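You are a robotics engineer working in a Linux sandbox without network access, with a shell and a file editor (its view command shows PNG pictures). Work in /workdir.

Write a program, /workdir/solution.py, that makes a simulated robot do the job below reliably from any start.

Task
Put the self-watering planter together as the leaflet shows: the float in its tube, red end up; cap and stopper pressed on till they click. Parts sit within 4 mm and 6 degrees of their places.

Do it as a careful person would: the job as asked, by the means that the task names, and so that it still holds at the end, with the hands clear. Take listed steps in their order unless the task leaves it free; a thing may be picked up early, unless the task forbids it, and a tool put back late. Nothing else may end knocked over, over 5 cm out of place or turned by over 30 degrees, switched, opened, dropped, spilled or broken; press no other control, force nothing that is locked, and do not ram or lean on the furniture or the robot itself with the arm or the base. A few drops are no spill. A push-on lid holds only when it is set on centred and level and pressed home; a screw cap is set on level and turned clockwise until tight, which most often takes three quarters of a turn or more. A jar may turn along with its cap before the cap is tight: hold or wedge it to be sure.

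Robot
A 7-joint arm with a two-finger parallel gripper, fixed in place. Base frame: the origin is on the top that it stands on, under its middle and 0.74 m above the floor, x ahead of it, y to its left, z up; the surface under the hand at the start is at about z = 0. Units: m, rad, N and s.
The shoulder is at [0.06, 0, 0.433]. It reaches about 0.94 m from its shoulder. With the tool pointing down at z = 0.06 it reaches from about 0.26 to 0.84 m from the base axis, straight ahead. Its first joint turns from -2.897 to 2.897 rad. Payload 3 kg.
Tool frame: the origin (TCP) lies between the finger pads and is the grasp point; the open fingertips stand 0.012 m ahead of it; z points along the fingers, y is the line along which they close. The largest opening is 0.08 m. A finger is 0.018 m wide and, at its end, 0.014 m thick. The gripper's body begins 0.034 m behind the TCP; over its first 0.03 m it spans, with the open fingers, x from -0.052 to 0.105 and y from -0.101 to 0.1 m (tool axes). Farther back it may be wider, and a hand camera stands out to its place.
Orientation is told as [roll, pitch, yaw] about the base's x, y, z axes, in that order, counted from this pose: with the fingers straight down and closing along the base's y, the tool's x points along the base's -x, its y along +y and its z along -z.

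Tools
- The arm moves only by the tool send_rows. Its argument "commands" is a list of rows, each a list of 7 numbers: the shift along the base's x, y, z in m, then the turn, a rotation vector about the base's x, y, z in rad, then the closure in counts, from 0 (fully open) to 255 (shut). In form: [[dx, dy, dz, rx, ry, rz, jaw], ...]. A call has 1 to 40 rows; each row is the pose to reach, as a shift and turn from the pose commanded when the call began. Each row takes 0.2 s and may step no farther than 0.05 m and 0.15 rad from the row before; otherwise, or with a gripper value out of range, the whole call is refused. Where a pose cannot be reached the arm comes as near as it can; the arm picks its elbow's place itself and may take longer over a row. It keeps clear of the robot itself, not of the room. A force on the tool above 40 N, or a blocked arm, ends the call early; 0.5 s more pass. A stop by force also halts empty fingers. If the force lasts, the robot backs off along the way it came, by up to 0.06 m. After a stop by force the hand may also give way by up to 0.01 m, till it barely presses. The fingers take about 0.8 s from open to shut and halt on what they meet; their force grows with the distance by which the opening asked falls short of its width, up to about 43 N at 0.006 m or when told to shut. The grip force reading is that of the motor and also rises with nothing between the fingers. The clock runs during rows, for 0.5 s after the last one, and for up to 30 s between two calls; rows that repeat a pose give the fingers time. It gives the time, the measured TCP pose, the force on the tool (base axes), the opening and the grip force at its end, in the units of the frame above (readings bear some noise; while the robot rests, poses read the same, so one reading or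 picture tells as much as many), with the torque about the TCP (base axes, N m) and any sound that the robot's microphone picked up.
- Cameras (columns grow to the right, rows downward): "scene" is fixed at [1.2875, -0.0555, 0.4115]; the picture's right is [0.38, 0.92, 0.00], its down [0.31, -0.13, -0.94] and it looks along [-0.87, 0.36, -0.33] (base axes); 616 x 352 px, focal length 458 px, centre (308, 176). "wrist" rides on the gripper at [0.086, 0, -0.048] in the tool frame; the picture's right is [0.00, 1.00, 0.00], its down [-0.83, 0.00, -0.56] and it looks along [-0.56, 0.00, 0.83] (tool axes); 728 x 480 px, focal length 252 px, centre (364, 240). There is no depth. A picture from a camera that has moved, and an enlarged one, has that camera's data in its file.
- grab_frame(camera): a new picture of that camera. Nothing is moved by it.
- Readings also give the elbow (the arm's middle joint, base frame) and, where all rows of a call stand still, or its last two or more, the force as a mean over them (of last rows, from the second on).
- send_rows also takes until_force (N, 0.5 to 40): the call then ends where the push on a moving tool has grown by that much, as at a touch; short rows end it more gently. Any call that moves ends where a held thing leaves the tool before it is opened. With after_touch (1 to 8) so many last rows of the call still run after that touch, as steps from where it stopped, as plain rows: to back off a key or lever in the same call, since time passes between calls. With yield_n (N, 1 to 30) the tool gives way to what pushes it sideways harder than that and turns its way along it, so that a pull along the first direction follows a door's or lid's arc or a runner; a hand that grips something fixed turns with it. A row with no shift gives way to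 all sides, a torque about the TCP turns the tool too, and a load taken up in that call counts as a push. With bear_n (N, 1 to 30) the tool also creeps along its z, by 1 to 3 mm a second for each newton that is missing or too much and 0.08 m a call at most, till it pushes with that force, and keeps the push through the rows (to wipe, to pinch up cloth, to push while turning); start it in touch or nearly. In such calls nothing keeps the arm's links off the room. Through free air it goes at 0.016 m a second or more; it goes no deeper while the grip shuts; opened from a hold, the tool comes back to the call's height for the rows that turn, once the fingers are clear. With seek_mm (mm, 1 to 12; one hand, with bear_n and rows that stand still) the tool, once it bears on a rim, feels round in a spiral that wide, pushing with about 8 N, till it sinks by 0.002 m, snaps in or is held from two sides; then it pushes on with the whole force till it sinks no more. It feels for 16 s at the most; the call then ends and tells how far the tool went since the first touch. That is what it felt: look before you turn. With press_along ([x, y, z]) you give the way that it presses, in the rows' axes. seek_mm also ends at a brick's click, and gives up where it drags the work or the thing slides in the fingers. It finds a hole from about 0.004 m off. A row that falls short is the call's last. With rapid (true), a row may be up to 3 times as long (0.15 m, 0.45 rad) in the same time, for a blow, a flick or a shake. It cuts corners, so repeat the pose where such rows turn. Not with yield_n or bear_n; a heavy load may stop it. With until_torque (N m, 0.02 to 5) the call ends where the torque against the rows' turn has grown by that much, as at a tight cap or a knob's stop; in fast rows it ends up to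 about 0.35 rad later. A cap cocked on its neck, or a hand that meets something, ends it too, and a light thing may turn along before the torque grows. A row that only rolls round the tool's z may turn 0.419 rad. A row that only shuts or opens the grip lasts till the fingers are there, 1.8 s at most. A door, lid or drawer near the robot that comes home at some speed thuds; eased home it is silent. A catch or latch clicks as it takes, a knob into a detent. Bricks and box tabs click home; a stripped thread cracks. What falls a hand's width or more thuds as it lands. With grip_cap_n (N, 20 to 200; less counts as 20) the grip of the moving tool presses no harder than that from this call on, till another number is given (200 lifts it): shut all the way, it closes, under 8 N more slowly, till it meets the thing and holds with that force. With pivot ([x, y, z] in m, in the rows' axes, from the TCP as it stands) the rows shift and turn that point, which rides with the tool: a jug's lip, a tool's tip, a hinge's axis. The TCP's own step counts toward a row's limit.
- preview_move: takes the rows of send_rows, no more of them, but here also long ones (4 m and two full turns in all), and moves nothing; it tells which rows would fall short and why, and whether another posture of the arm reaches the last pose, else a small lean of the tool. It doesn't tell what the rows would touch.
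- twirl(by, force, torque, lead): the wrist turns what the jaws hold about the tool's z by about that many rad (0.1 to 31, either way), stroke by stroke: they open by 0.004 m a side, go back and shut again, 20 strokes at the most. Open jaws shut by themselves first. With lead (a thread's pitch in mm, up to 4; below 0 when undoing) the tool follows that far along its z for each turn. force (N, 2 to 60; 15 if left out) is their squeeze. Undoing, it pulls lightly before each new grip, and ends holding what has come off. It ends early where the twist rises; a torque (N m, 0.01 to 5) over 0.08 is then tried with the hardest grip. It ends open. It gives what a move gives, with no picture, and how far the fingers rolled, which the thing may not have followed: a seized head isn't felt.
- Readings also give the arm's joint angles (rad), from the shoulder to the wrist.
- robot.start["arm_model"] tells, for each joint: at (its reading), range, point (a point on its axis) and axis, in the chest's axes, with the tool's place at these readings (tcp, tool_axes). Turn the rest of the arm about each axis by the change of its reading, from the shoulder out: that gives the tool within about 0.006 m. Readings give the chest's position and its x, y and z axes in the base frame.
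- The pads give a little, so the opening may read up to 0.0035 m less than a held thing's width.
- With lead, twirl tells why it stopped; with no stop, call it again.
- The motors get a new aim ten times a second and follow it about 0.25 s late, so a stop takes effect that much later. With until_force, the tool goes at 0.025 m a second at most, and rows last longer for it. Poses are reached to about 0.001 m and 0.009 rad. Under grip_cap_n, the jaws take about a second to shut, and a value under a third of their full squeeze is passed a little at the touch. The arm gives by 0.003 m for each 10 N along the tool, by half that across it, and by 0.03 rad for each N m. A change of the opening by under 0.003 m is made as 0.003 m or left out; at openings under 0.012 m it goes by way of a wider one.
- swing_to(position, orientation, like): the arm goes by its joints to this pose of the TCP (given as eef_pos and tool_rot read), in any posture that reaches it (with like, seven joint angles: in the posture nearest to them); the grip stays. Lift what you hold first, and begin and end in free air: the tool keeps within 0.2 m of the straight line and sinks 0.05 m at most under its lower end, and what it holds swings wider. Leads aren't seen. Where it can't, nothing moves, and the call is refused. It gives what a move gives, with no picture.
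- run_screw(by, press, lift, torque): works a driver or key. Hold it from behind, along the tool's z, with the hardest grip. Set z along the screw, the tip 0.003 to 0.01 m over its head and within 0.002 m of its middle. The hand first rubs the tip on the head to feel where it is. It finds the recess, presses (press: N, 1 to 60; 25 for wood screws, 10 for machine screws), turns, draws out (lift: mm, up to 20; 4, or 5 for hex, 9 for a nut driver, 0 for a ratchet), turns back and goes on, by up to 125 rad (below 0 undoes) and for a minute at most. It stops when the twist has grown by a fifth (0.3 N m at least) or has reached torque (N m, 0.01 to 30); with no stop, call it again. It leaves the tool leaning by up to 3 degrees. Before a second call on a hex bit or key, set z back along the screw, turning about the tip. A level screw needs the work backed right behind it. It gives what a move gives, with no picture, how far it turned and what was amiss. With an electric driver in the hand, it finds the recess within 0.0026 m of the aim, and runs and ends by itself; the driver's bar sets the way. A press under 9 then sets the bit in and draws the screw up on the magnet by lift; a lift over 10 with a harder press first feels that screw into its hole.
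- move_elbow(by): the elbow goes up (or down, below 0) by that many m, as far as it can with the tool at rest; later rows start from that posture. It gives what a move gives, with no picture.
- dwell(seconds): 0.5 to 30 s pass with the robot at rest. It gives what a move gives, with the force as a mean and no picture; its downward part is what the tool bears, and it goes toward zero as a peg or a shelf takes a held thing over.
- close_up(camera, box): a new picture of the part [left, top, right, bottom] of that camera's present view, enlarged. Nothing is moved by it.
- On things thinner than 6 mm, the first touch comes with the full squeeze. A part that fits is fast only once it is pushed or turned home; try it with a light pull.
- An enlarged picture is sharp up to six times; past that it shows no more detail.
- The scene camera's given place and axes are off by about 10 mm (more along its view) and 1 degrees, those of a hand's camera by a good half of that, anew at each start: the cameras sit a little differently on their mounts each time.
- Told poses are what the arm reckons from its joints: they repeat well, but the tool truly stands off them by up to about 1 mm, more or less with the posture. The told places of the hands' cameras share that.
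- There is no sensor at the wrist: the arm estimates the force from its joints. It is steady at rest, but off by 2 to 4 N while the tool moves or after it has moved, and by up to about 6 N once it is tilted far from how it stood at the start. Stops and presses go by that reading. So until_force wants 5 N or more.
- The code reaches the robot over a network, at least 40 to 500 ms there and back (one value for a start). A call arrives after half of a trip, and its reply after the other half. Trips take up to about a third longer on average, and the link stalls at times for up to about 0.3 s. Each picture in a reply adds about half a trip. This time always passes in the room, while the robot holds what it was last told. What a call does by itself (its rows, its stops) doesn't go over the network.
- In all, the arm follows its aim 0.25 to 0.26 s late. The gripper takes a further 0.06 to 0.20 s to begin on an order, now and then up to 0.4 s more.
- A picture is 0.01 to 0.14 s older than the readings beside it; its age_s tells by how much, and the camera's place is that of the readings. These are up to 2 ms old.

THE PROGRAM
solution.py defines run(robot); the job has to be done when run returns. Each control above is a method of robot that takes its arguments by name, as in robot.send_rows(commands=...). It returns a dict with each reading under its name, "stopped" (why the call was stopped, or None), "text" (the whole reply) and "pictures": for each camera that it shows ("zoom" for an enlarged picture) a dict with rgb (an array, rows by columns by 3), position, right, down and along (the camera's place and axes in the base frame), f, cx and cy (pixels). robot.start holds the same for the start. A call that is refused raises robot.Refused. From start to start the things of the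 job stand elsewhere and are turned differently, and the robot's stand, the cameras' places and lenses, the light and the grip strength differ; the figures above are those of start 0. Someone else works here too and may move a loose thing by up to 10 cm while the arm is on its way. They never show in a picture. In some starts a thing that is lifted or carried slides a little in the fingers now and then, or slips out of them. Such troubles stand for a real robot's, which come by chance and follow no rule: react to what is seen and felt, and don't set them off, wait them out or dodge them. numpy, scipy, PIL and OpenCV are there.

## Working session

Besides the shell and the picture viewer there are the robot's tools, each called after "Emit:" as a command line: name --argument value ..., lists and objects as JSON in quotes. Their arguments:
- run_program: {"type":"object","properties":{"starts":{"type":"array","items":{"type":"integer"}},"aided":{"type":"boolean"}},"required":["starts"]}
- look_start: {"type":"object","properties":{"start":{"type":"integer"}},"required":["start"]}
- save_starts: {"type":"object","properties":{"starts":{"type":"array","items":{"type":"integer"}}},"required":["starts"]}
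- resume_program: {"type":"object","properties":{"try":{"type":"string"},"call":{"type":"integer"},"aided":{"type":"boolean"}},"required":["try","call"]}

Start 0 reads:
time: 0.0
eef_pos: [0.4839, 0.0168, 0.2615]
tool_rot: [0.0, 0.0, -0.002]
wrist_force: [0.0, 0.0, 0.0]
torque: [0.0, 0.0, 0.0]
finger_gap: 0.0801
grip_force: 0.0
joint angles: [0.054, -0.054, -0.016, 2.646, -0.002, 0.55, 0.044]
elbow: [0.1251, 0.002, 0.7532]
chest position: [-0.0002, -0.0, 0.4327]
chest axes: [[1.0, 0.0, 0.0], [0.0, 1.0, 0.0], [0.0, 0.0, 1.0]]
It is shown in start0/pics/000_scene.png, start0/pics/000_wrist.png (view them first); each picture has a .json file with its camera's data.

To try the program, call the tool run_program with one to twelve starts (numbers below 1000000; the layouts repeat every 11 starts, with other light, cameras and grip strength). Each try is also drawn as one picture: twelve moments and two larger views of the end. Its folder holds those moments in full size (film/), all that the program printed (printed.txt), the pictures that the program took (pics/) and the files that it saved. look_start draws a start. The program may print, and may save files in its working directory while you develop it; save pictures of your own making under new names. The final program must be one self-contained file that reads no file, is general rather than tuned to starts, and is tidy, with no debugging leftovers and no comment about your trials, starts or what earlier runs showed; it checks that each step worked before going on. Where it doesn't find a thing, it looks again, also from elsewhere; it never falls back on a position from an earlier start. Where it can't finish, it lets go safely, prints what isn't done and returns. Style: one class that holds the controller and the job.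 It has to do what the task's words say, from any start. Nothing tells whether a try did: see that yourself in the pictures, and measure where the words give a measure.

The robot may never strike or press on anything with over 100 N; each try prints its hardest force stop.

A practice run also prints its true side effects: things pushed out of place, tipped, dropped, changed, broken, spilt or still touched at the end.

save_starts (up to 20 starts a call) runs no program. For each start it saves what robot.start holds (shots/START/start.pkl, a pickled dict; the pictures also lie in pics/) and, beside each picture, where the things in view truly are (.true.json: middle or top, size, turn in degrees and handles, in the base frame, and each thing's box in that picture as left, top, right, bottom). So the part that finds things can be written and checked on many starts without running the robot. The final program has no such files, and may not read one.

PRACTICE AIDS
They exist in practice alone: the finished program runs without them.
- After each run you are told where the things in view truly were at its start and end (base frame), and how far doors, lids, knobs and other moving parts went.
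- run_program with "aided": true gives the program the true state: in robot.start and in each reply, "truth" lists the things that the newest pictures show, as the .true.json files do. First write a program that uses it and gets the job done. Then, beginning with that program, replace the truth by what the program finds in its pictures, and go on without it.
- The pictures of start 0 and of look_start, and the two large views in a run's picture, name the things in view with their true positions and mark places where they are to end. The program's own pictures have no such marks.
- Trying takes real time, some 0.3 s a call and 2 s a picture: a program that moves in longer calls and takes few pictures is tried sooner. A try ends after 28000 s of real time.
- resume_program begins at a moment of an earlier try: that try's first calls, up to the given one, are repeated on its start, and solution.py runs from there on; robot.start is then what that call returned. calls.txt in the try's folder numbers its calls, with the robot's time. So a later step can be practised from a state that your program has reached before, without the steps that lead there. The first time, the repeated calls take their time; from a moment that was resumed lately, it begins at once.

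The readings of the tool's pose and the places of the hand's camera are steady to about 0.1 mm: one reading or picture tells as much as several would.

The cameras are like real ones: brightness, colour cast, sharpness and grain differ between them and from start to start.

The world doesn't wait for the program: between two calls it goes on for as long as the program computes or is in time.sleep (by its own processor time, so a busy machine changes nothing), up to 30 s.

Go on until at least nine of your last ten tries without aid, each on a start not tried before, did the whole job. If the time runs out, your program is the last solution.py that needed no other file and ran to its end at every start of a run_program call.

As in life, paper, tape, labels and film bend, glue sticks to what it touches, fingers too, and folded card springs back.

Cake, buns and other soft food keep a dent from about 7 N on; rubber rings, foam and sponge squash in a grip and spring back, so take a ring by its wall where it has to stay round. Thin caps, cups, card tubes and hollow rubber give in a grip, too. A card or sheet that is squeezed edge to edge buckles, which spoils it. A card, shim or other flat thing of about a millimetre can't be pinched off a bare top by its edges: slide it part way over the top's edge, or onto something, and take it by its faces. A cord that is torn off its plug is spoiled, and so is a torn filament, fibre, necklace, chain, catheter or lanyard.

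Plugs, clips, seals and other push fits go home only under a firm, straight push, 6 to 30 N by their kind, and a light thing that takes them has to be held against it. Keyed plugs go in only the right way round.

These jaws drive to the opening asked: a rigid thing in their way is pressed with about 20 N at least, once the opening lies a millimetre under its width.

```bash
cd /workdir; ls -laR . | head -50; cat start0/pics/*.json; nproc; free -g; python3 -c "import cv2, scipy, numpy; print(cv2.__version__, scipy.__version__, numpy.__version__)"
```

```text
.:
total 16
drwxr-xr-x  4 agent agent 4096 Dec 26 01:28 .
drwxr-xr-x 22 root  root  4096 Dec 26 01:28 ..
drwxr-xr-x  2 agent agent 4096 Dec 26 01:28 pics
drwxr-xr-x  3 agent agent 4096 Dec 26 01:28 start0

./pics:
total 8
drwxr-xr-x 2 agent agent 4096 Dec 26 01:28 .
drwxr-xr-x 4 agent agent 4096 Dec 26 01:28 ..

./start0:
total 12
drwxr-xr-x 3 agent agent 4096 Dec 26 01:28 .
drwxr-xr-x 4 agent agent 4096 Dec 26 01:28 ..
drwxr-xr-x 2 agent agent 4096 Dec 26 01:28 pics

./start0/pics:
total 876
drwxr-xr-x 2 agent agent   4096 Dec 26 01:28 .
drwxr-xr-x 3 agent agent   4096 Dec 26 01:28 ..
-rw-r--r-- 1 agent agent    198 Jan  1  1970 000_scene.json
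-rw-r--r-- 1 agent agent 369208 Jan  1  1970 000_scene.png
-rw-r--r-- 1 agent agent    195 Jan  1  1970 000_wrist.json
-rw-r--r-- 1 agent agent 507457 Jan  1  1970 000_wrist.png
{"position": [1.2875, -0.0555, 0.4115], "right": [0.3832, 0.9236, 0.0], "down": [0.3081, -0.1278, -0.9427], "along": [-0.8707, 0.3613, -0.3336], "f": 457.9, "cx": 308.0, "cy": 176.0, "age_s": 0.024}{"position": [0.3984, 0.0165, 0.3094], "right": [0.0019, 1.0, 0.0016], "down": [0.8277, -0.0025, 0.5612], "along": [0.5612, 0.0003, -0.8277], "f": 251.9, "cx": 364.0, "cy": 240.0, "age_s": 0.034}2
               total        used        free      shared  buff/cache   available
Mem:               3           0           3           0           0           3
Swap:              0           0           0
4.12.0 1.16.1 2.3.5
```

View /workdir/start0/pics/000_scene.png

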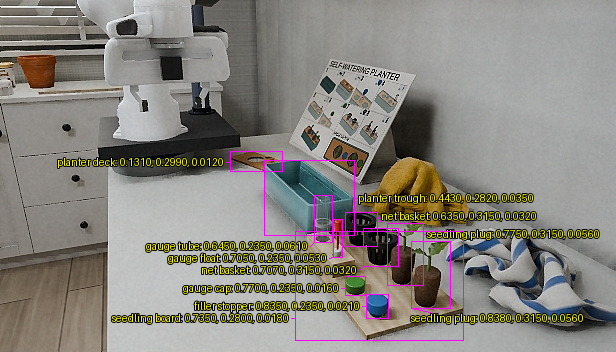

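View /workdir/start0/pics/000_wrist.png

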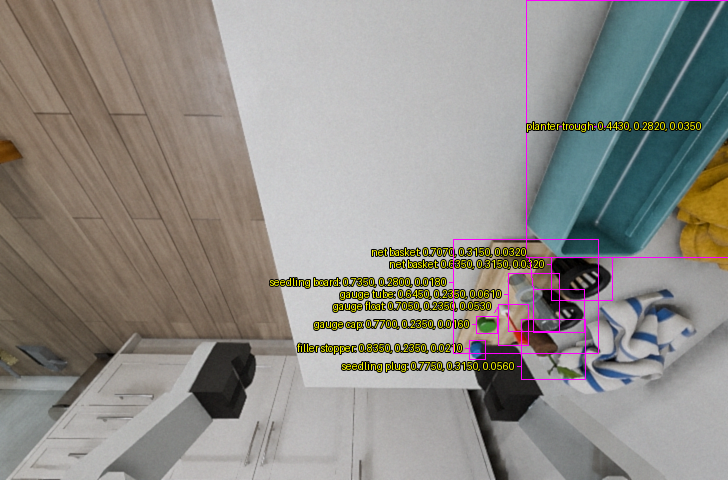

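Emit:
save_starts --starts '[0,1,2,3,4,5,6,7,8,9,10,11,12,13,14,15,16,17,18,19]'

```text
shots/0: start.pkl, pics/000_scene.true.json, pics/000_wrist.true.json
shots/1: start.pkl, pics/000_scene.true.json, pics/000_wrist.true.json
shots/2: start.pkl, pics/000_scene.true.json, pics/000_wrist.true.json
shots/3: start.pkl, pics/000_scene.true.json, pics/000_wrist.true.json
shots/4: start.pkl, pics/000_scene.true.json, pics/000_wrist.true.json
shots/5: start.pkl, pics/000_scene.true.json, pics/000_wrist.true.json
shots/6: start.pkl, pics/000_scene.true.json, pics/000_wrist.true.json
shots/7: start.pkl, pics/000_scene.true.json, pics/000_wrist.true.json
shots/8: start.pkl, pics/000_scene.true.json, pics/000_wrist.true.json
shots/9: start.pkl, pics/000_scene.true.json, pics/000_wrist.true.json
shots/10: start.pkl, pics/000_scene.true.json, pics/000_wrist.true.json
shots/11: start.pkl, pics/000_scene.true.json, pics/000_wrist.true.json
shots/12: start.pkl, pics/000_scene.true.json, pics/000_wrist.true.json
shots/13: start.pkl, pics/000_scene.true.json, pics/000_wrist.true.json
shots/14: start.pkl, pics/000_scene.true.json, pics/000_wrist.true.json
shots/15: start.pkl, pics/000_scene.true.json, pics/000_wrist.true.json
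shots/16: start.pkl, pics/000_scene.true.json, pics/000_wrist.true.json
shots/17: start.pkl, pics/000_scene.true.json, pics/000_wrist.true.json
shots/18: start.pkl, pics/000_scene.true.json, pics/000_wrist.true.json
shots/19: start.pkl, pics/000_scene.true.json, pics/000_wrist.true.json
```

```bash
cd /workdir; ls -R shots/0; python3 -c "
import json,pickle
print(open('shots/0/pics/000_scene.true.json').read())
d=pickle.load(open('shots/0/start.pkl','rb'))
for k,v in d.items():
    if k=='pictures':
        for c,p in v.items(): print(c,{a:(b if a!='rgb' else b.shape) for a,b in p.items()})
    else: print(k,repr(v))
"
```

```text
shots/0:
pics
start.pkl

shots/0/pics:
000_scene.json
000_scene.png
000_scene.true.json
000_wrist.json
000_wrist.png
000_wrist.true.json
{"time_s": 0.0, "things": [{"name": "planter trough", "centre": [0.443, 0.282, 0.035], "size": [0.27, 0.1, 0.07], "yaw": 2.0, "tilt": 0, "foot_top_z": [0.0, 0.07], "box": [264, 160, 354, 235]}, {"name": "planter deck", "centre": [0.131, 0.299, 0.012], "size": [0.256, 0.086, 0.024], "yaw": 24.0, "tilt": 0, "foot_top_z": [0.0, 0.024], "box": [230, 151, 282, 171]}, {"name": "gauge tube", "centre": [0.645, 0.235, 0.061], "size": [0.031, 0.029, 0.104], "yaw": 0.0, "tilt": 0, "foot_top_z": [0.009, 0.113], "box": [314, 195, 332, 242]}, {"name": "gauge float", "centre": [0.705, 0.235, 0.053], "size": [0.014, 0.014, 0.088], "yaw": 0.0, "tilt": 0, "foot_top_z": [0.009, 0.097], "box": [333, 219, 342, 257]}, {"name": "net basket", "centre": [0.635, 0.315, 0.032], "size": [0.058, 0.058, 0.046], "yaw": 0.0, "tilt": 0, "foot_top_z": [0.009, 0.055], "box": [345, 212, 377, 246]}, {"name": "seedling plug", "centre": [0.775, 0.315, 0.056], "size": [0.037, 0.068, 0.095], "yaw": 0.0, "tilt": 0, "foot_top_z": [0.009, 0.104], "box":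 [387, 223, 423, 285]}, {"name": "net basket", "centre": [0.707, 0.315, 0.032], "size": [0.058, 0.058, 0.046], "yaw": 0.0, "tilt": 0, "foot_top_z": [0.009, 0.055], "box": [363, 228, 398, 266]}, {"name": "seedling plug", "centre": [0.838, 0.315, 0.056], "size": [0.037, 0.068, 0.095], "yaw": 0.0, "tilt": 0, "foot_top_z": [0.009, 0.104], "box": [411, 241, 450, 308]}, {"name": "filler stopper", "centre": [0.835, 0.235, 0.021], "size": [0.031, 0.031, 0.024], "yaw": 0.0, "tilt": 0, "foot_top_z": [0.009, 0.033], "box": [366, 294, 388, 318]}, {"name": "gauge cap", "centre": [0.77, 0.235, 0.016], "size": [0.03, 0.03, 0.014], "yaw": 0.0, "tilt": 0, "foot_top_z": [0.009, 0.023], "box": [345, 276, 365, 295]}, {"name": "seedling board", "centre": [0.735, 0.28, 0.018], "size": [0.27, 0.16, 0.035], "yaw": 0.0, "tilt": 0, "foot_top_z": [0.0, 0.035], "box": [295, 231, 463, 340]}]}
stopped None
text 'time: 0.0\neef_pos: [0.4839, 0.0168, 0.2615]\ntool_rot: [0.0, 0.0, -0.002]\nwrist_force: [0.0, 0.0, 0.0]\ntorque: [0.0, 0.0, 0.0]\nfinger_gap: 0.0801\ngrip_force: 0.0\njoint angles: [0.054, -0.054, -0.016, 2.646, -0.002, 0.55, 0.044]\nelbow: [0.1251, 0.002, 0.7532]\nchest position: [-0.0002, -0.0, 0.4327]\nchest axes: [[1.0, 0.0, 0.0], [0.0, 1.0, 0.0], [0.0, 0.0, 1.0]]'
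time 0.0
eef_pos [0.4839, 0.0168, 0.2615]
tool_rot [0.0, 0.0, -0.002]
wrist_force [0.0, 0.0, 0.0]
torque [0.0, 0.0, 0.0]
finger_gap 0.0801
grip_force 0.0
joint angles [0.054, -0.054, -0.016, 2.646, -0.002, 0.55, 0.044]
elbow [0.1251, 0.002, 0.7532]
chest position [-0.0002, -0.0, 0.4327]
chest axes [[1.0, 0.0, 0.0], [0.0, 1.0, 0.0], [0.0, 0.0, 1.0]]
scene {'position': array([ 1.2875, -0.0555,  0.4115]), 'right': array([0.3832, 0.9236, 0.    ]), 'down': array([ 0.3081, -0.1278, -0.9427]), 'along': array([-0.8707,  0.3613, -0.3336]), 'f': 457.9, 'cx': 308.0, 'cy': 176.0, 'age_s': 0.024, 'rgb': (352, 616, 3)}
wrist {'position': array([0.3984, 0.0165, 0.3094]), 'right': array([0.0019, 1.    , 0.0016]), 'down': array([ 0.8277, -0.0025,  0.5612]), 'along': array([ 5.612e-01,  3.000e-04, -8.277e-01]), 'f': 251.9, 'cx': 364.0, 'cy': 240.0, 'age_s': 0.034, 'rgb': (480, 728, 3)}
arm_model {'at': [0.0548, -0.05341, -0.01536, 2.64574, -0.00105, 0.55013, 0.04294], 'range': [[-2.86234, 2.86234], [-1.72788, 1.72788], [-2.86234, 2.86234], [0.10472, 3.03687], [-2.86234, 2.86234], [-0.57596, 3.12414], [-3.64774, 2.07694]], 'point': [[0.06, 0.0, 0.0], [0.06, 0.0, 0.0], [0.0432, -0.0009, 0.3156], [0.1255, 0.0023, 0.32], [0.3961, 0.0133, 0.0355], [0.3961, 0.0133, 0.0355], [0.4839, 0.0168, -0.0715]], 'axis': [[0.0, 0.0, 1.0], [-0.0548, 0.9985, 0.0], [-0.0533, -0.0029, 0.9986], [-0.0395, 0.9992, 0.0008], [0.5216, 0.0213, -0.8529], [-0.0404, 0.9992, 0.0002], [-0.0009, 0.0002, -1.0]], 'slides': [False, False, False, False, False, False, False], 'tcp': [0.4839, 0.0169, -0.1715], 'tool_axes': [[-1.0, 0.0025, 0.0009], [0.0025, 1.0, 0.0002], [-0.0009, 0.0002, -1.0]]}
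```

```bash
cd /workdir; mkdir -p v; python3 -c "
import pickle,numpy as np
from PIL import Image
for cam in ['scene','wrist']:
    ims=[pickle.load(open(f'shots/{i}/start.pkl','rb'))['pictures'][cam]['rgb'] for i in range(12)]
    rows=[np.hstack(ims[r*3:r*3+3]) for r in range(4)]
    Image.fromarray(np.vstack(rows)).save(f'v/all_{cam}.png')
"
```

```text
(no output)
```

View /workdir/v/all_scene.png

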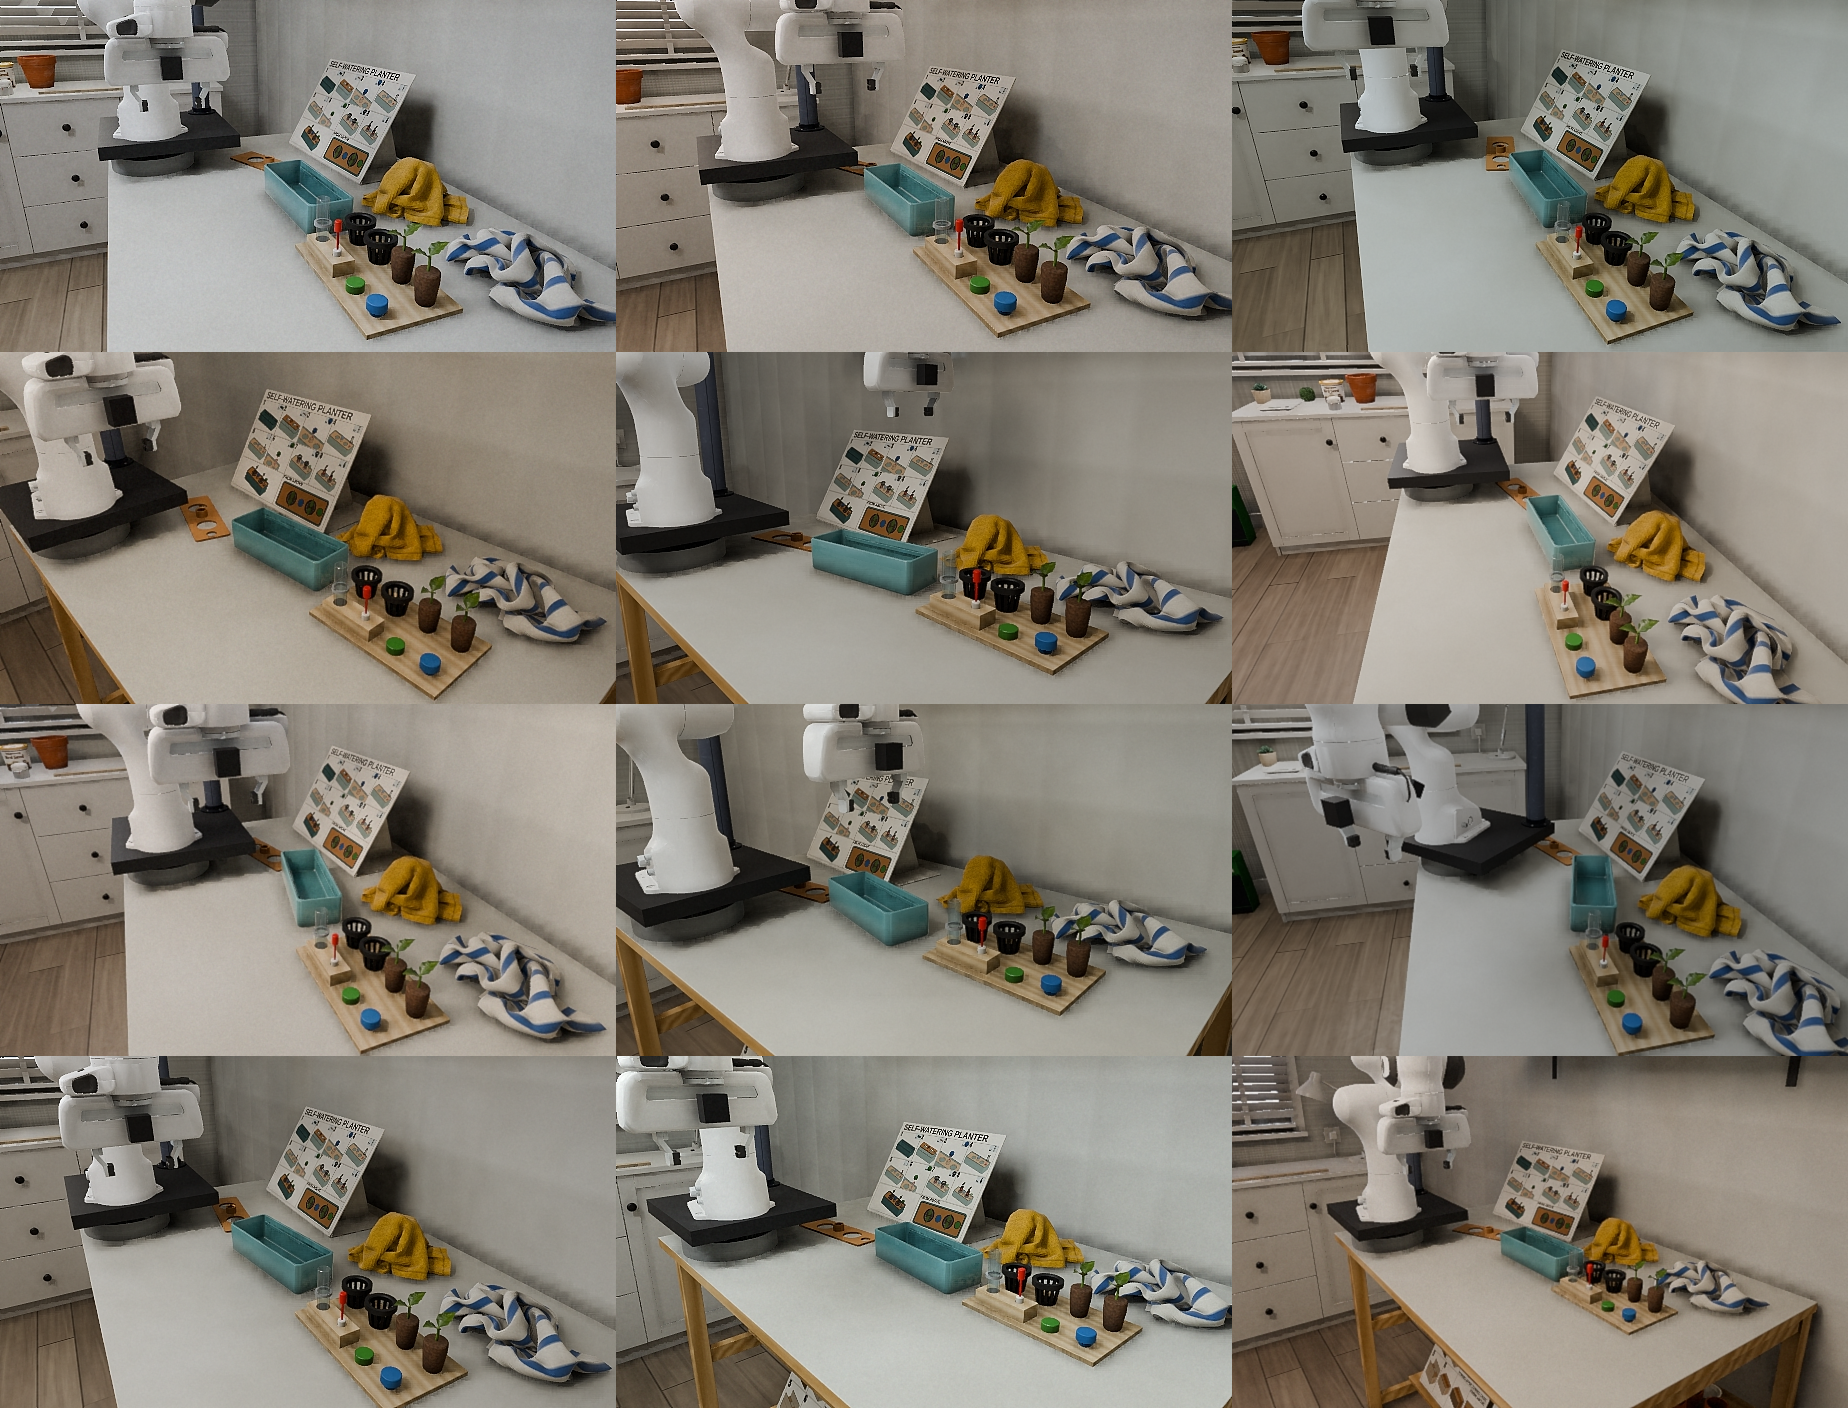

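View /workdir/v/all_wrist.png

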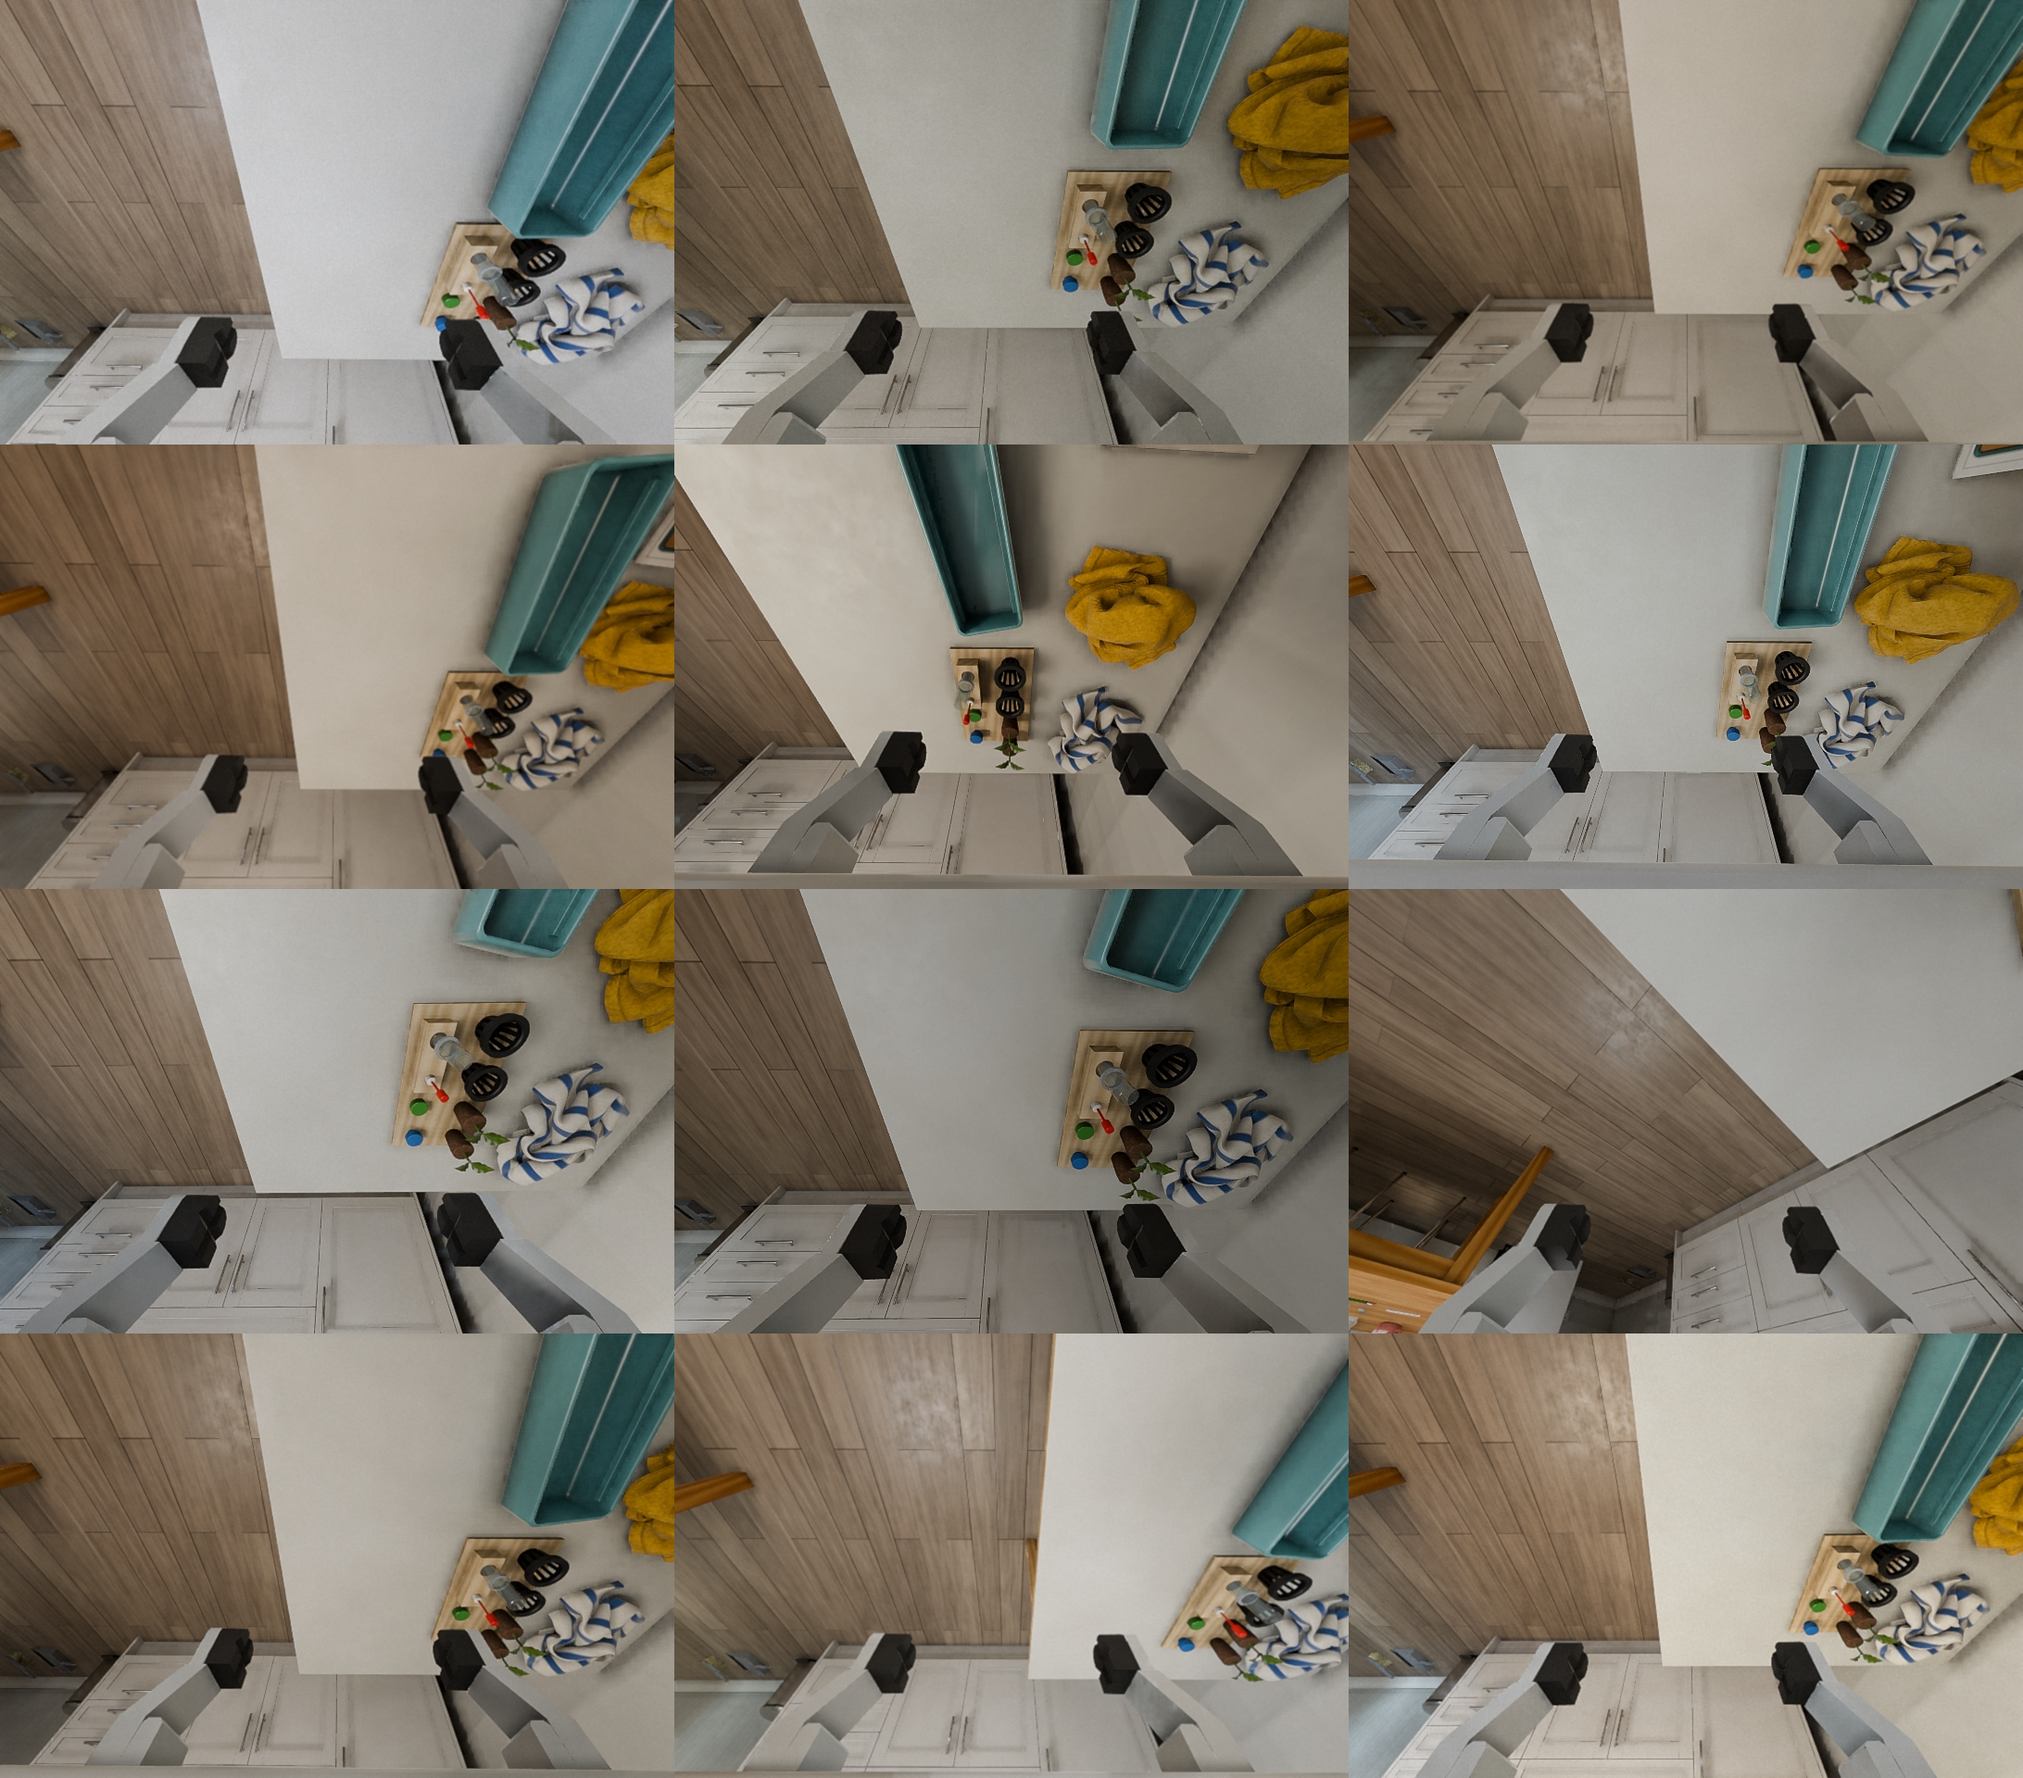

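```bash
cd /workdir; python3 -c "
import json,pickle
for i in range(20):
    d=pickle.load(open(f'shots/{i}/start.pkl','rb'))
    print('START',i,d['eef_pos'],d['tool_rot'],d['pictures']['scene']['position'],d['pictures']['scene']['f'],d['pictures']['wrist']['f'], d['chest position'])
    T={}
    for c in ['scene','wrist']:
        for t in json.load(open(f'shots/{i}/pics/000_{c}.true.json'))['things']:
            T[(t['name'],tuple(t['centre']))]=t
    if i<13:
      for k in sorted(T): t=T[k]; print('   ',t['name'],t['centre'],t['size'],t['yaw'])
"
```

```text
START 0 [0.4839, 0.0168, 0.2615] [0.0, 0.0, -0.002] [ 1.2875 -0.0555  0.4115] 457.9 251.9 [-0.0002, -0.0, 0.4327]
    filler stopper [0.835, 0.235, 0.021] [0.031, 0.031, 0.024] 0.0
    gauge cap [0.77, 0.235, 0.016] [0.03, 0.03, 0.014] 0.0
    gauge float [0.705, 0.235, 0.053] [0.014, 0.014, 0.088] 0.0
    gauge tube [0.645, 0.235, 0.061] [0.031, 0.029, 0.104] 0.0
    net basket [0.635, 0.315, 0.032] [0.058, 0.058, 0.046] 0.0
    net basket [0.707, 0.315, 0.032] [0.058, 0.058, 0.046] 0.0
    planter deck [0.131, 0.299, 0.012] [0.256, 0.086, 0.024] 24.0
    planter trough [0.443, 0.282, 0.035] [0.27, 0.1, 0.07] 2.0
    seedling board [0.735, 0.28, 0.018] [0.27, 0.16, 0.035] 0.0
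    seedling plug [0.775, 0.315, 0.056] [0.037, 0.068, 0.095] 0.0
    seedling plug [0.838, 0.315, 0.056] [0.037, 0.068, 0.095] 0.0
START 1 [0.4533, 0.1045, 0.2992] [0.0, 0.0, -0.002] [ 1.1813 -0.0903  0.3896] 469.5 251.9 [-0.0, 0.0, 0.433]
    filler stopper [0.735, 0.235, 0.021] [0.031, 0.031, 0.024] 0.0
    gauge cap [0.67, 0.235, 0.016] [0.03, 0.03, 0.014] 0.0
    gauge float [0.605, 0.235, 0.053] [0.014, 0.014, 0.088] 0.0
    gauge tube [0.545, 0.235, 0.061] [0.031, 0.029, 0.104] 0.0
    net basket [0.535, 0.315, 0.032] [0.058, 0.058, 0.046] 0.0
    net basket [0.607, 0.315, 0.032] [0.058, 0.058, 0.046] 0.0
    planter deck [0.007, 0.296, 0.012] [0.256, 0.086, 0.024] 24.0
    planter trough [0.312, 0.268, 0.035] [0.27, 0.1, 0.07] 1.0
    seedling board [0.635, 0.28, 0.018] [0.27, 0.16, 0.035] 0.0
    seedling plug [0.675, 0.315, 0.056] [0.037, 0.068, 0.095] 0.0
    seedling plug [0.738, 0.315, 0.056] [0.037, 0.068, 0.095] 0.0
START 2 [0.5392, -0.0374, 0.346] [0.0, 0.0, 0.0] [ 1.235  -0.0808  0.4709] 428.3 251.9 [-0.0, 0.0, 0.4329]
    filler stopper [0.835, 0.235, 0.021] [0.031, 0.031, 0.024] 0.0
    gauge cap [0.77, 0.235, 0.016] [0.03, 0.03, 0.014] 0.0
    gauge float [0.705, 0.235, 0.053] [0.014, 0.014, 0.088] 0.0
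    gauge tube [0.645, 0.235, 0.061] [0.031, 0.029, 0.104] 0.0
    net basket [0.635, 0.315, 0.032] [0.058, 0.058, 0.046] 0.0
    net basket [0.707, 0.315, 0.032] [0.058, 0.058, 0.046] 0.0
    planter deck [0.12, 0.291, 0.012] [0.256, 0.086, 0.024] -18.0
    planter trough [0.423, 0.297, 0.035] [0.27, 0.1, 0.07] -3.0
    seedling plug [0.775, 0.315, 0.056] [0.037, 0.068, 0.095] 0.0
    seedling plug [0.838, 0.315, 0.056] [0.037, 0.068, 0.095] 0.0
START 3 [0.4404, -0.0218, 0.3254] [0.0, 0.0, 0.0] [ 1.1158 -0.2619  0.5365] 464.6 251.9 [0.0001, -0.0001, 0.433]
    filler stopper [0.835, 0.235, 0.021] [0.031, 0.031, 0.024] 0.0
    gauge cap [0.77, 0.235, 0.016] [0.03, 0.03, 0.014] 0.0
    gauge float [0.705, 0.235, 0.053] [0.014, 0.014, 0.088] 0.0
    gauge tube [0.645, 0.235, 0.061] [0.031, 0.029, 0.104] 0.0
    net basket [0.635, 0.315, 0.032] [0.058, 0.058, 0.046] 0.0
    net basket [0.707, 0.315, 0.032] [0.058, 0.058, 0.046] 0.0
    planter deck [0.112, 0.265, 0.012] [0.256, 0.086, 0.024] -18.0
    planter trough [0.427, 0.294, 0.035] [0.27, 0.1, 0.07] 4.0
    seedling plug [0.775, 0.315, 0.056] [0.037, 0.068, 0.095] 0.0
    seedling plug [0.838, 0.315, 0.056] [0.037, 0.068, 0.095] 0.0
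START 4 [0.4591, 0.3202, 0.3365] [0.0, 0.0, -0.002] [ 1.17   -0.3308  0.3509] 483.6 251.9 [0.0001, 0.0002, 0.4332]
    filler stopper [0.835, 0.235, 0.021] [0.031, 0.031, 0.024] 0.0
    gauge cap [0.77, 0.235, 0.016] [0.03, 0.03, 0.014] 0.0
    gauge float [0.705, 0.235, 0.053] [0.014, 0.014, 0.088] 0.0
    gauge tube [0.645, 0.235, 0.061] [0.031, 0.029, 0.104] 0.0
    net basket [0.635, 0.315, 0.032] [0.058, 0.058, 0.046] 0.0
    net basket [0.707, 0.315, 0.032] [0.058, 0.058, 0.046] 0.0
    planter deck [0.079, 0.27, 0.012] [0.256, 0.086, 0.024] 14.0
    planter trough [0.403, 0.262, 0.035] [0.27, 0.1, 0.07] 11.0
    seedling board [0.735, 0.28, 0.018] [0.27, 0.16, 0.035] 0.0
    seedling plug [0.775, 0.315, 0.056] [0.037, 0.068, 0.095] 0.0
    seedling plug [0.838, 0.315, 0.056] [0.037, 0.068, 0.095] 0.0Traceback (most recent call last):
  File "<string>", line 11, in <module>
    for k in sorted(T): t=T[k]; print('   ',t['name'],t['centre'],t['size'],t['yaw'])
                                                                  ~^^^^^^^^
KeyError: 'size'
```

```bash
cd /workdir; python3 -c "
import json,pickle
for i in range(20):
    d=pickle.load(open(f'shots/{i}/start.pkl','rb'))
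    print('START',i,d['eef_pos'],d['tool_rot'],d['pictures']['scene']['position'],d['pictures']['scene']['f'],d['pictures']['wrist']['f'], d['joint angles'])
    T={}
    for c in ['scene','wrist']:
        for t in json.load(open(f'shots/{i}/pics/000_{c}.true.json'))['things']:
            if 'size' not in t: print('   ??',t); continue
            T[(t['name'],tuple(t['centre']))]=t
    for k in sorted(T):
        t=T[k]
        if t['name'] in('planter deck','planter trough','gauge tube','filler stopper'): print('   ',t['name'],t['centre'],t['yaw'],end=';')
    print()
"
cat > solution.py <<'E'
def run(robot):
    r=robot.close_up(camera="scene", box=[285,55,420,190])
    print(r['text'])
    r=robot.close_up(camera="scene", box=[295,60,365,130])
    r=robot.close_up(camera="scene", box=[345,65,415,135])
    r=robot.close_up(camera="scene", box=[285,105,355,175])
    r=robot.close_up(camera="scene", box=[325,115,395,185])
    r=robot.close_up(camera="scene", box=[290,185,470,345])
    r=robot.close_up(camera="scene", box=[90,100,300,200])
    print(robot.start.get('truth'))
E
```

```text
START 0 [0.4839, 0.0168, 0.2615] [0.0, 0.0, -0.002] [ 1.2875 -0.0555  0.4115] 457.9 251.9 [0.054, -0.054, -0.016, 2.646, -0.002, 0.55, 0.044]
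    filler stopper [0.835, 0.235, 0.021] 0.0;    gauge tube [0.645, 0.235, 0.061] 0.0;    planter deck [0.131, 0.299, 0.012] 24.0;    planter trough [0.443, 0.282, 0.035] 2.0;
START 1 [0.4533, 0.1045, 0.2992] [0.0, 0.0, -0.002] [ 1.1813 -0.0903  0.3896] 469.5 251.9 [0.222, -0.199, 0.04, 2.681, 0.012, 0.66, 0.251]
    filler stopper [0.735, 0.235, 0.021] 0.0;    gauge tube [0.545, 0.235, 0.061] 0.0;    planter deck [0.007, 0.296, 0.012] 24.0;    planter trough [0.312, 0.268, 0.035] 1.0;
START 2 [0.5392, -0.0374, 0.346] [0.0, 0.0, 0.0] [ 1.235  -0.0808  0.4709] 428.3 251.9 [0.374, -0.093, -0.45, 2.405, -0.054, 0.822, -0.037]
    filler stopper [0.835, 0.235, 0.021] 0.0;    gauge tube [0.645, 0.235, 0.061] 0.0;    planter deck [0.12, 0.291, 0.012] -18.0;    planter trough [0.423, 0.297, 0.035] -3.0;
START 3 [0.4404, -0.0218, 0.3254] [0.0, 0.0, 0.0] [ 1.1158 -0.2619  0.5365] 464.6 251.9 [-0.049, -0.342, -0.009, 2.738, -0.005, 0.745, -0.052]
    filler stopper [0.835, 0.235, 0.021] 0.0;    gauge tube [0.645, 0.235, 0.061] 0.0;    planter deck [0.112, 0.265, 0.012] -18.0;    planter trough [0.427, 0.294, 0.035] 4.0;
START 4 [0.4591, 0.3202, 0.3365] [0.0, 0.0, -0.002] [ 1.17   -0.3308  0.3509] 483.6 251.9 [0.675, 0.017, 0.002, 2.311, 0.0, 0.813, 0.677]
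   ?? {'name': 'yellow t-shirt', 'centre': [0.526, 0.508, 0.032], 'corners': [[0.475, 0.407, 0.004], [0.644, 0.555, 0.008], [0.57, 0.607, 0.002], [0.427, 0.437, 0.004]], 'top_z': 0.111, 'own_corners': [[0.531, 0.429, 0.001], [0.522, 0.501, 0.001], [0.624, 0.557, 0.001], [0.449, 0.453, 0.001]], 'lies_open': 0.2, 'neck': [0.548, 0.592, 0.005], 'box': [323, 162, 433, 223]}
   ?? {'name': 'yellow t-shirt', 'centre': [0.526, 0.508, 0.032], 'corners': [[0.475, 0.407, 0.004], [0.644, 0.555, 0.008], [0.57, 0.607, 0.002], [0.427, 0.437, 0.004]], 'top_z': 0.111, 'own_corners': [[0.531, 0.429, 0.001], [0.522, 0.501, 0.001], [0.624, 0.557, 0.001], [0.449, 0.453, 0.001]], 'lies_open': 0.2, 'neck': [0.548, 0.592, 0.005], 'box': [422, 109, 564, 244]}
    filler stopper [0.835, 0.235, 0.021] 0.0;    gauge tube [0.645, 0.235, 0.061] 0.0;    planter deck [0.079, 0.27, 0.012] 14.0;    planter trough [0.403, 0.262, 0.035] 11.0;
START 5 [0.4822, 0.1253, 0.3399] [0.0, 0.0, 0.0] [1.2547 0.0692 0.5112] 398.0 251.9 [0.246, -0.19, 0.044, 2.541, 0.01, 0.789, 0.281]
    filler stopper [0.835, 0.235, 0.021] 0.0;    gauge tube [0.645, 0.235, 0.061] 0.0;    planter deck [0.098, 0.261, 0.012] 16.0;    planter trough [0.408, 0.297, 0.035] 3.0;
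START 6 [0.5151, 0.0817, 0.3269] [0.0, 0.0, 0.0] [ 1.1504 -0.0406  0.5184] 424.1 251.9 [0.138, -0.101, 0.042, 2.484, 0.005, 0.759, 0.175]
    filler stopper [0.734, 0.23, 0.021] 0.0;    gauge tube [0.544, 0.229, 0.061] 0.0;    planter deck [0.012, 0.276, 0.012] 16.0;    planter trough [0.305, 0.3, 0.035] -11.0;
START 7 [0.4926, 0.1037, 0.298] [0.0, -0.002, -0.002] [ 1.0392 -0.3737  0.4093] 483.6 251.9 [0.192, -0.091, 0.045, 2.564, 0.007, 0.667, 0.232]
    filler stopper [0.735, 0.235, 0.021] 0.0;    gauge tube [0.545, 0.235, 0.061] 0.0;    planter deck [0.007, 0.274, 0.012] 7.0;    planter trough [0.305, 0.265, 0.035] -13.0;
START 8 [0.4754, 0.2953, 0.2805] [0.0, 0.0, 0.0] [0.8228 0.8264 0.5075] 416.0 251.9 [0.616, 0.117, 0.0, 2.354, 0.0, 0.67, 0.618]
    filler stopper [0.353, 0.686, 0.021] 45.0;    gauge tube [0.219, 0.552, 0.061] 45.0;    planter deck [-0.226, 0.197, 0.012] 66.0;    planter trough [0.016, 0.448, 0.035] 28.0;
START 9 [0.4923, -0.0125, 0.2925] [0.0, 0.0, -0.001] [ 1.2098 -0.1195  0.4868] 434.4 251.9 [0.168, -0.112, -0.199, 2.604, -0.037, 0.648, 0.0]
    filler stopper [0.835, 0.235, 0.021] 0.0;    gauge tube [0.645, 0.235, 0.061] 0.0;    planter deck [0.068, 0.274, 0.012] -8.0;    planter trough [0.408, 0.262, 0.035] 8.0;
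START 10 [0.4529, -0.1729, 0.3047] [0.0, 0.002, 0.0] [ 1.1588 -0.3922  0.4225] 483.6 251.9 [0.682, -0.321, -1.129, 2.588, -0.436, 0.744, -0.094]
    filler stopper [0.835, 0.235, 0.021] 0.0;    gauge tube [0.645, 0.235, 0.061] 0.0;    planter deck [0.08, 0.261, 0.012] 7.0;    planter trough [0.427, 0.263, 0.035] -5.0;
START 11 [0.4822, -0.0523, 0.3279] [0.0, 0.0, -0.002] [ 1.4763 -0.4657  0.5306] 483.6 251.9 [0.079, -0.213, -0.206, 2.599, -0.063, 0.752, -0.075]
    filler stopper [0.835, 0.235, 0.021] 0.0;    gauge tube [0.645, 0.235, 0.061] 0.0;    planter deck [0.131, 0.299, 0.012] 24.0;    planter trough [0.444, 0.282, 0.035] 2.0;
START 12 [0.2775, 0.3968, 0.2908] [0.0, 0.0, 0.0] [ 1.1553 -0.1544  0.3926] 480.2 251.9 [1.031, -0.052, 0.038, 2.541, 0.003, 0.653, 1.066]
   ?? {'name': 'yellow t-shirt', 'centre': [0.426, 0.508, 0.032], 'corners': [[0.375, 0.407, 0.004], [0.544, 0.555, 0.008], [0.47, 0.607, 0.002], [0.327, 0.437, 0.004]], 'top_z': 0.111, 'own_corners': [[0.431, 0.429, 0.001], [0.422, 0.501, 0.001], [0.524, 0.557, 0.001], [0.349, 0.453, 0.001]], 'lies_open': 0.2, 'neck': [0.448, 0.592, 0.005], 'box': [353, 160, 465, 228]}
   ?? {'name': 'yellow t-shirt', 'centre': [0.426, 0.508, 0.032], 'corners': [[0.375, 0.407, 0.004], [0.544, 0.555, 0.008], [0.47, 0.607, 0.002], [0.327, 0.437, 0.004]], 'top_z': 0.111, 'own_corners': [[0.431, 0.429, 0.001], [0.422, 0.501, 0.001], [0.524, 0.557, 0.001], [0.349, 0.453, 0.001]], 'lies_open': 0.2, 'neck': [0.448, 0.592, 0.005], 'box': [371, 185, 496, 298]}
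    filler stopper [0.735, 0.235, 0.021] 0.0;    gauge tube [0.545, 0.235, 0.061] 0.0;    planter deck [0.007, 0.296, 0.012] 24.0;    planter trough [0.312, 0.268, 0.035] 1.0;
START 13 [0.4933, 0.0557, 0.2603] [0.0, 0.0, 0.0] [ 1.2142 -0.0784  0.51  ] 420.8 251.9 [0.115, -0.017, 0.012, 2.606, 0.0, 0.553, 0.127]
    filler stopper [0.835, 0.235, 0.021] 0.0;    gauge tube [0.645, 0.235, 0.061] 0.0;    planter deck [0.12, 0.291, 0.012] -18.0;    planter trough [0.423, 0.297, 0.035] -3.0;
START 14 [0.508, 0.0406, 0.3137] [0.0, 0.0, 0.0] [ 1.1553 -0.2195  0.5035] 460.0 251.9 [0.049, -0.11, 0.044, 2.534, 0.007, 0.716, 0.086]
    filler stopper [0.835, 0.235, 0.021] 0.0;    gauge tube [0.645, 0.235, 0.061] 0.0;    planter deck [0.112, 0.265, 0.012] -18.0;    planter trough [0.427, 0.294, 0.035] 4.0;
START 15 [0.4777, 0.061, 0.3349] [0.0, 0.0, -0.002] [ 1.1241 -0.377   0.3974] 483.6 251.9 [0.108, -0.234, 0.038, 2.602, 0.012, 0.771, 0.136]
    filler stopper [0.835, 0.235, 0.021] 0.0;    gauge tube [0.645, 0.235, 0.061] 0.0;    planter deck [0.079, 0.27, 0.012] 14.0;    planter trough [0.403, 0.262, 0.035] 11.0;
START 16 [0.4998, -0.1455, 0.2717] [0.0, 0.0, -0.002] [ 1.6282 -0.039   0.5483] 483.6 251.9 [-0.311, 0.021, -0.009, 2.515, 0.0, 0.606, -0.318]
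    filler stopper [0.835, 0.235, 0.021] 0.0;    gauge tube [0.645, 0.235, 0.061] 0.0;    planter deck [0.098, 0.261, 0.012] 16.0;    planter trough [0.408, 0.297, 0.035] 3.0;
START 17 [0.4479, 0.3357, 0.3447] [0.0, 0.0, 0.002] [ 1.4135 -0.4021  0.4331] 483.6 251.9 [0.703, 0.009, 0.009, 2.299, 0.0, 0.834, 0.712]
   ?? {'name': 'yellow t-shirt', 'centre': [0.426, 0.508, 0.032], 'corners': [[0.375, 0.407, 0.004], [0.543, 0.555, 0.008], [0.47, 0.607, 0.002], [0.326, 0.437, 0.004]], 'top_z': 0.111, 'own_corners': [[0.43, 0.429, 0.001], [0.422, 0.501, 0.001], [0.524, 0.557, 0.001], [0.349, 0.453, 0.001]], 'lies_open': 0.2, 'neck': [0.448, 0.592, 0.005], 'box': [327, 176, 409, 224]}
   ?? {'name': 'yellow t-shirt', 'centre': [0.426, 0.508, 0.032], 'corners': [[0.375, 0.407, 0.004], [0.543, 0.555, 0.008], [0.47, 0.607, 0.002], [0.326, 0.437, 0.004]], 'top_z': 0.111, 'own_corners': [[0.43, 0.429, 0.001], [0.422, 0.501, 0.001], [0.524, 0.557, 0.001], [0.349, 0.453, 0.001]], 'lies_open': 0.2, 'neck': [0.448, 0.592, 0.005], 'box': [415, 36, 575, 203]}
    filler stopper [0.734, 0.23, 0.021] 0.0;    gauge tube [0.544, 0.23, 0.061] 0.0;    planter deck [0.012, 0.276, 0.012] 16.0;    planter trough [0.305, 0.3, 0.035] -11.0;
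START 18 [0.3609, 0.2481, 0.2606] [0.002, -0.002, -0.002] [ 0.9507 -0.4419  0.487 ] 483.6 251.9 [0.658, -0.143, 0.035, 2.756, 0.01, 0.525, 0.682]
   ?? {'name': 'yellow t-shirt', 'centre': [0.426, 0.508, 0.032], 'corners': [[0.375, 0.407, 0.004], [0.544, 0.555, 0.008], [0.47, 0.607, 0.002], [0.327, 0.437, 0.004]], 'top_z': 0.111, 'own_corners': [[0.431, 0.429, 0.001], [0.422, 0.501, 0.001], [0.524, 0.557, 0.001], [0.349, 0.453, 0.001]], 'lies_open': 0.2, 'neck': [0.448, 0.592, 0.005], 'box': [321, 141, 424, 199]}
   ?? {'name': 'yellow t-shirt', 'centre': [0.426, 0.508, 0.032], 'corners': [[0.375, 0.407, 0.004], [0.544, 0.555, 0.008], [0.47, 0.607, 0.002], [0.327, 0.437, 0.004]], 'top_z': 0.111, 'own_corners': [[0.431, 0.429, 0.001], [0.422, 0.501, 0.001], [0.524, 0.557, 0.001], [0.349, 0.453, 0.001]], 'lies_open': 0.2, 'neck': [0.448, 0.592, 0.005], 'box': [483, 123, 682, 277]}
    filler stopper [0.735, 0.235, 0.021] 0.0;    gauge tube [0.545, 0.235, 0.061] 0.0;    planter deck [0.007, 0.274, 0.012] 7.0;    planter trough [0.305, 0.265, 0.035] -13.0;
START 19 [0.2586, 0.4144, 0.3305] [0.0, 0.0, 0.002] [0.9447 0.5557 0.3493] 483.6 251.9 [1.065, -0.115, 0.059, 2.489, 0.01, 0.768, 1.115]
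    filler stopper [0.354, 0.686, 0.021] 45.0;    gauge tube [0.219, 0.552, 0.061] 45.0;    planter deck [-0.226, 0.197, 0.012] 66.0;    planter trough [0.016, 0.448, 0.035] 28.0;
```

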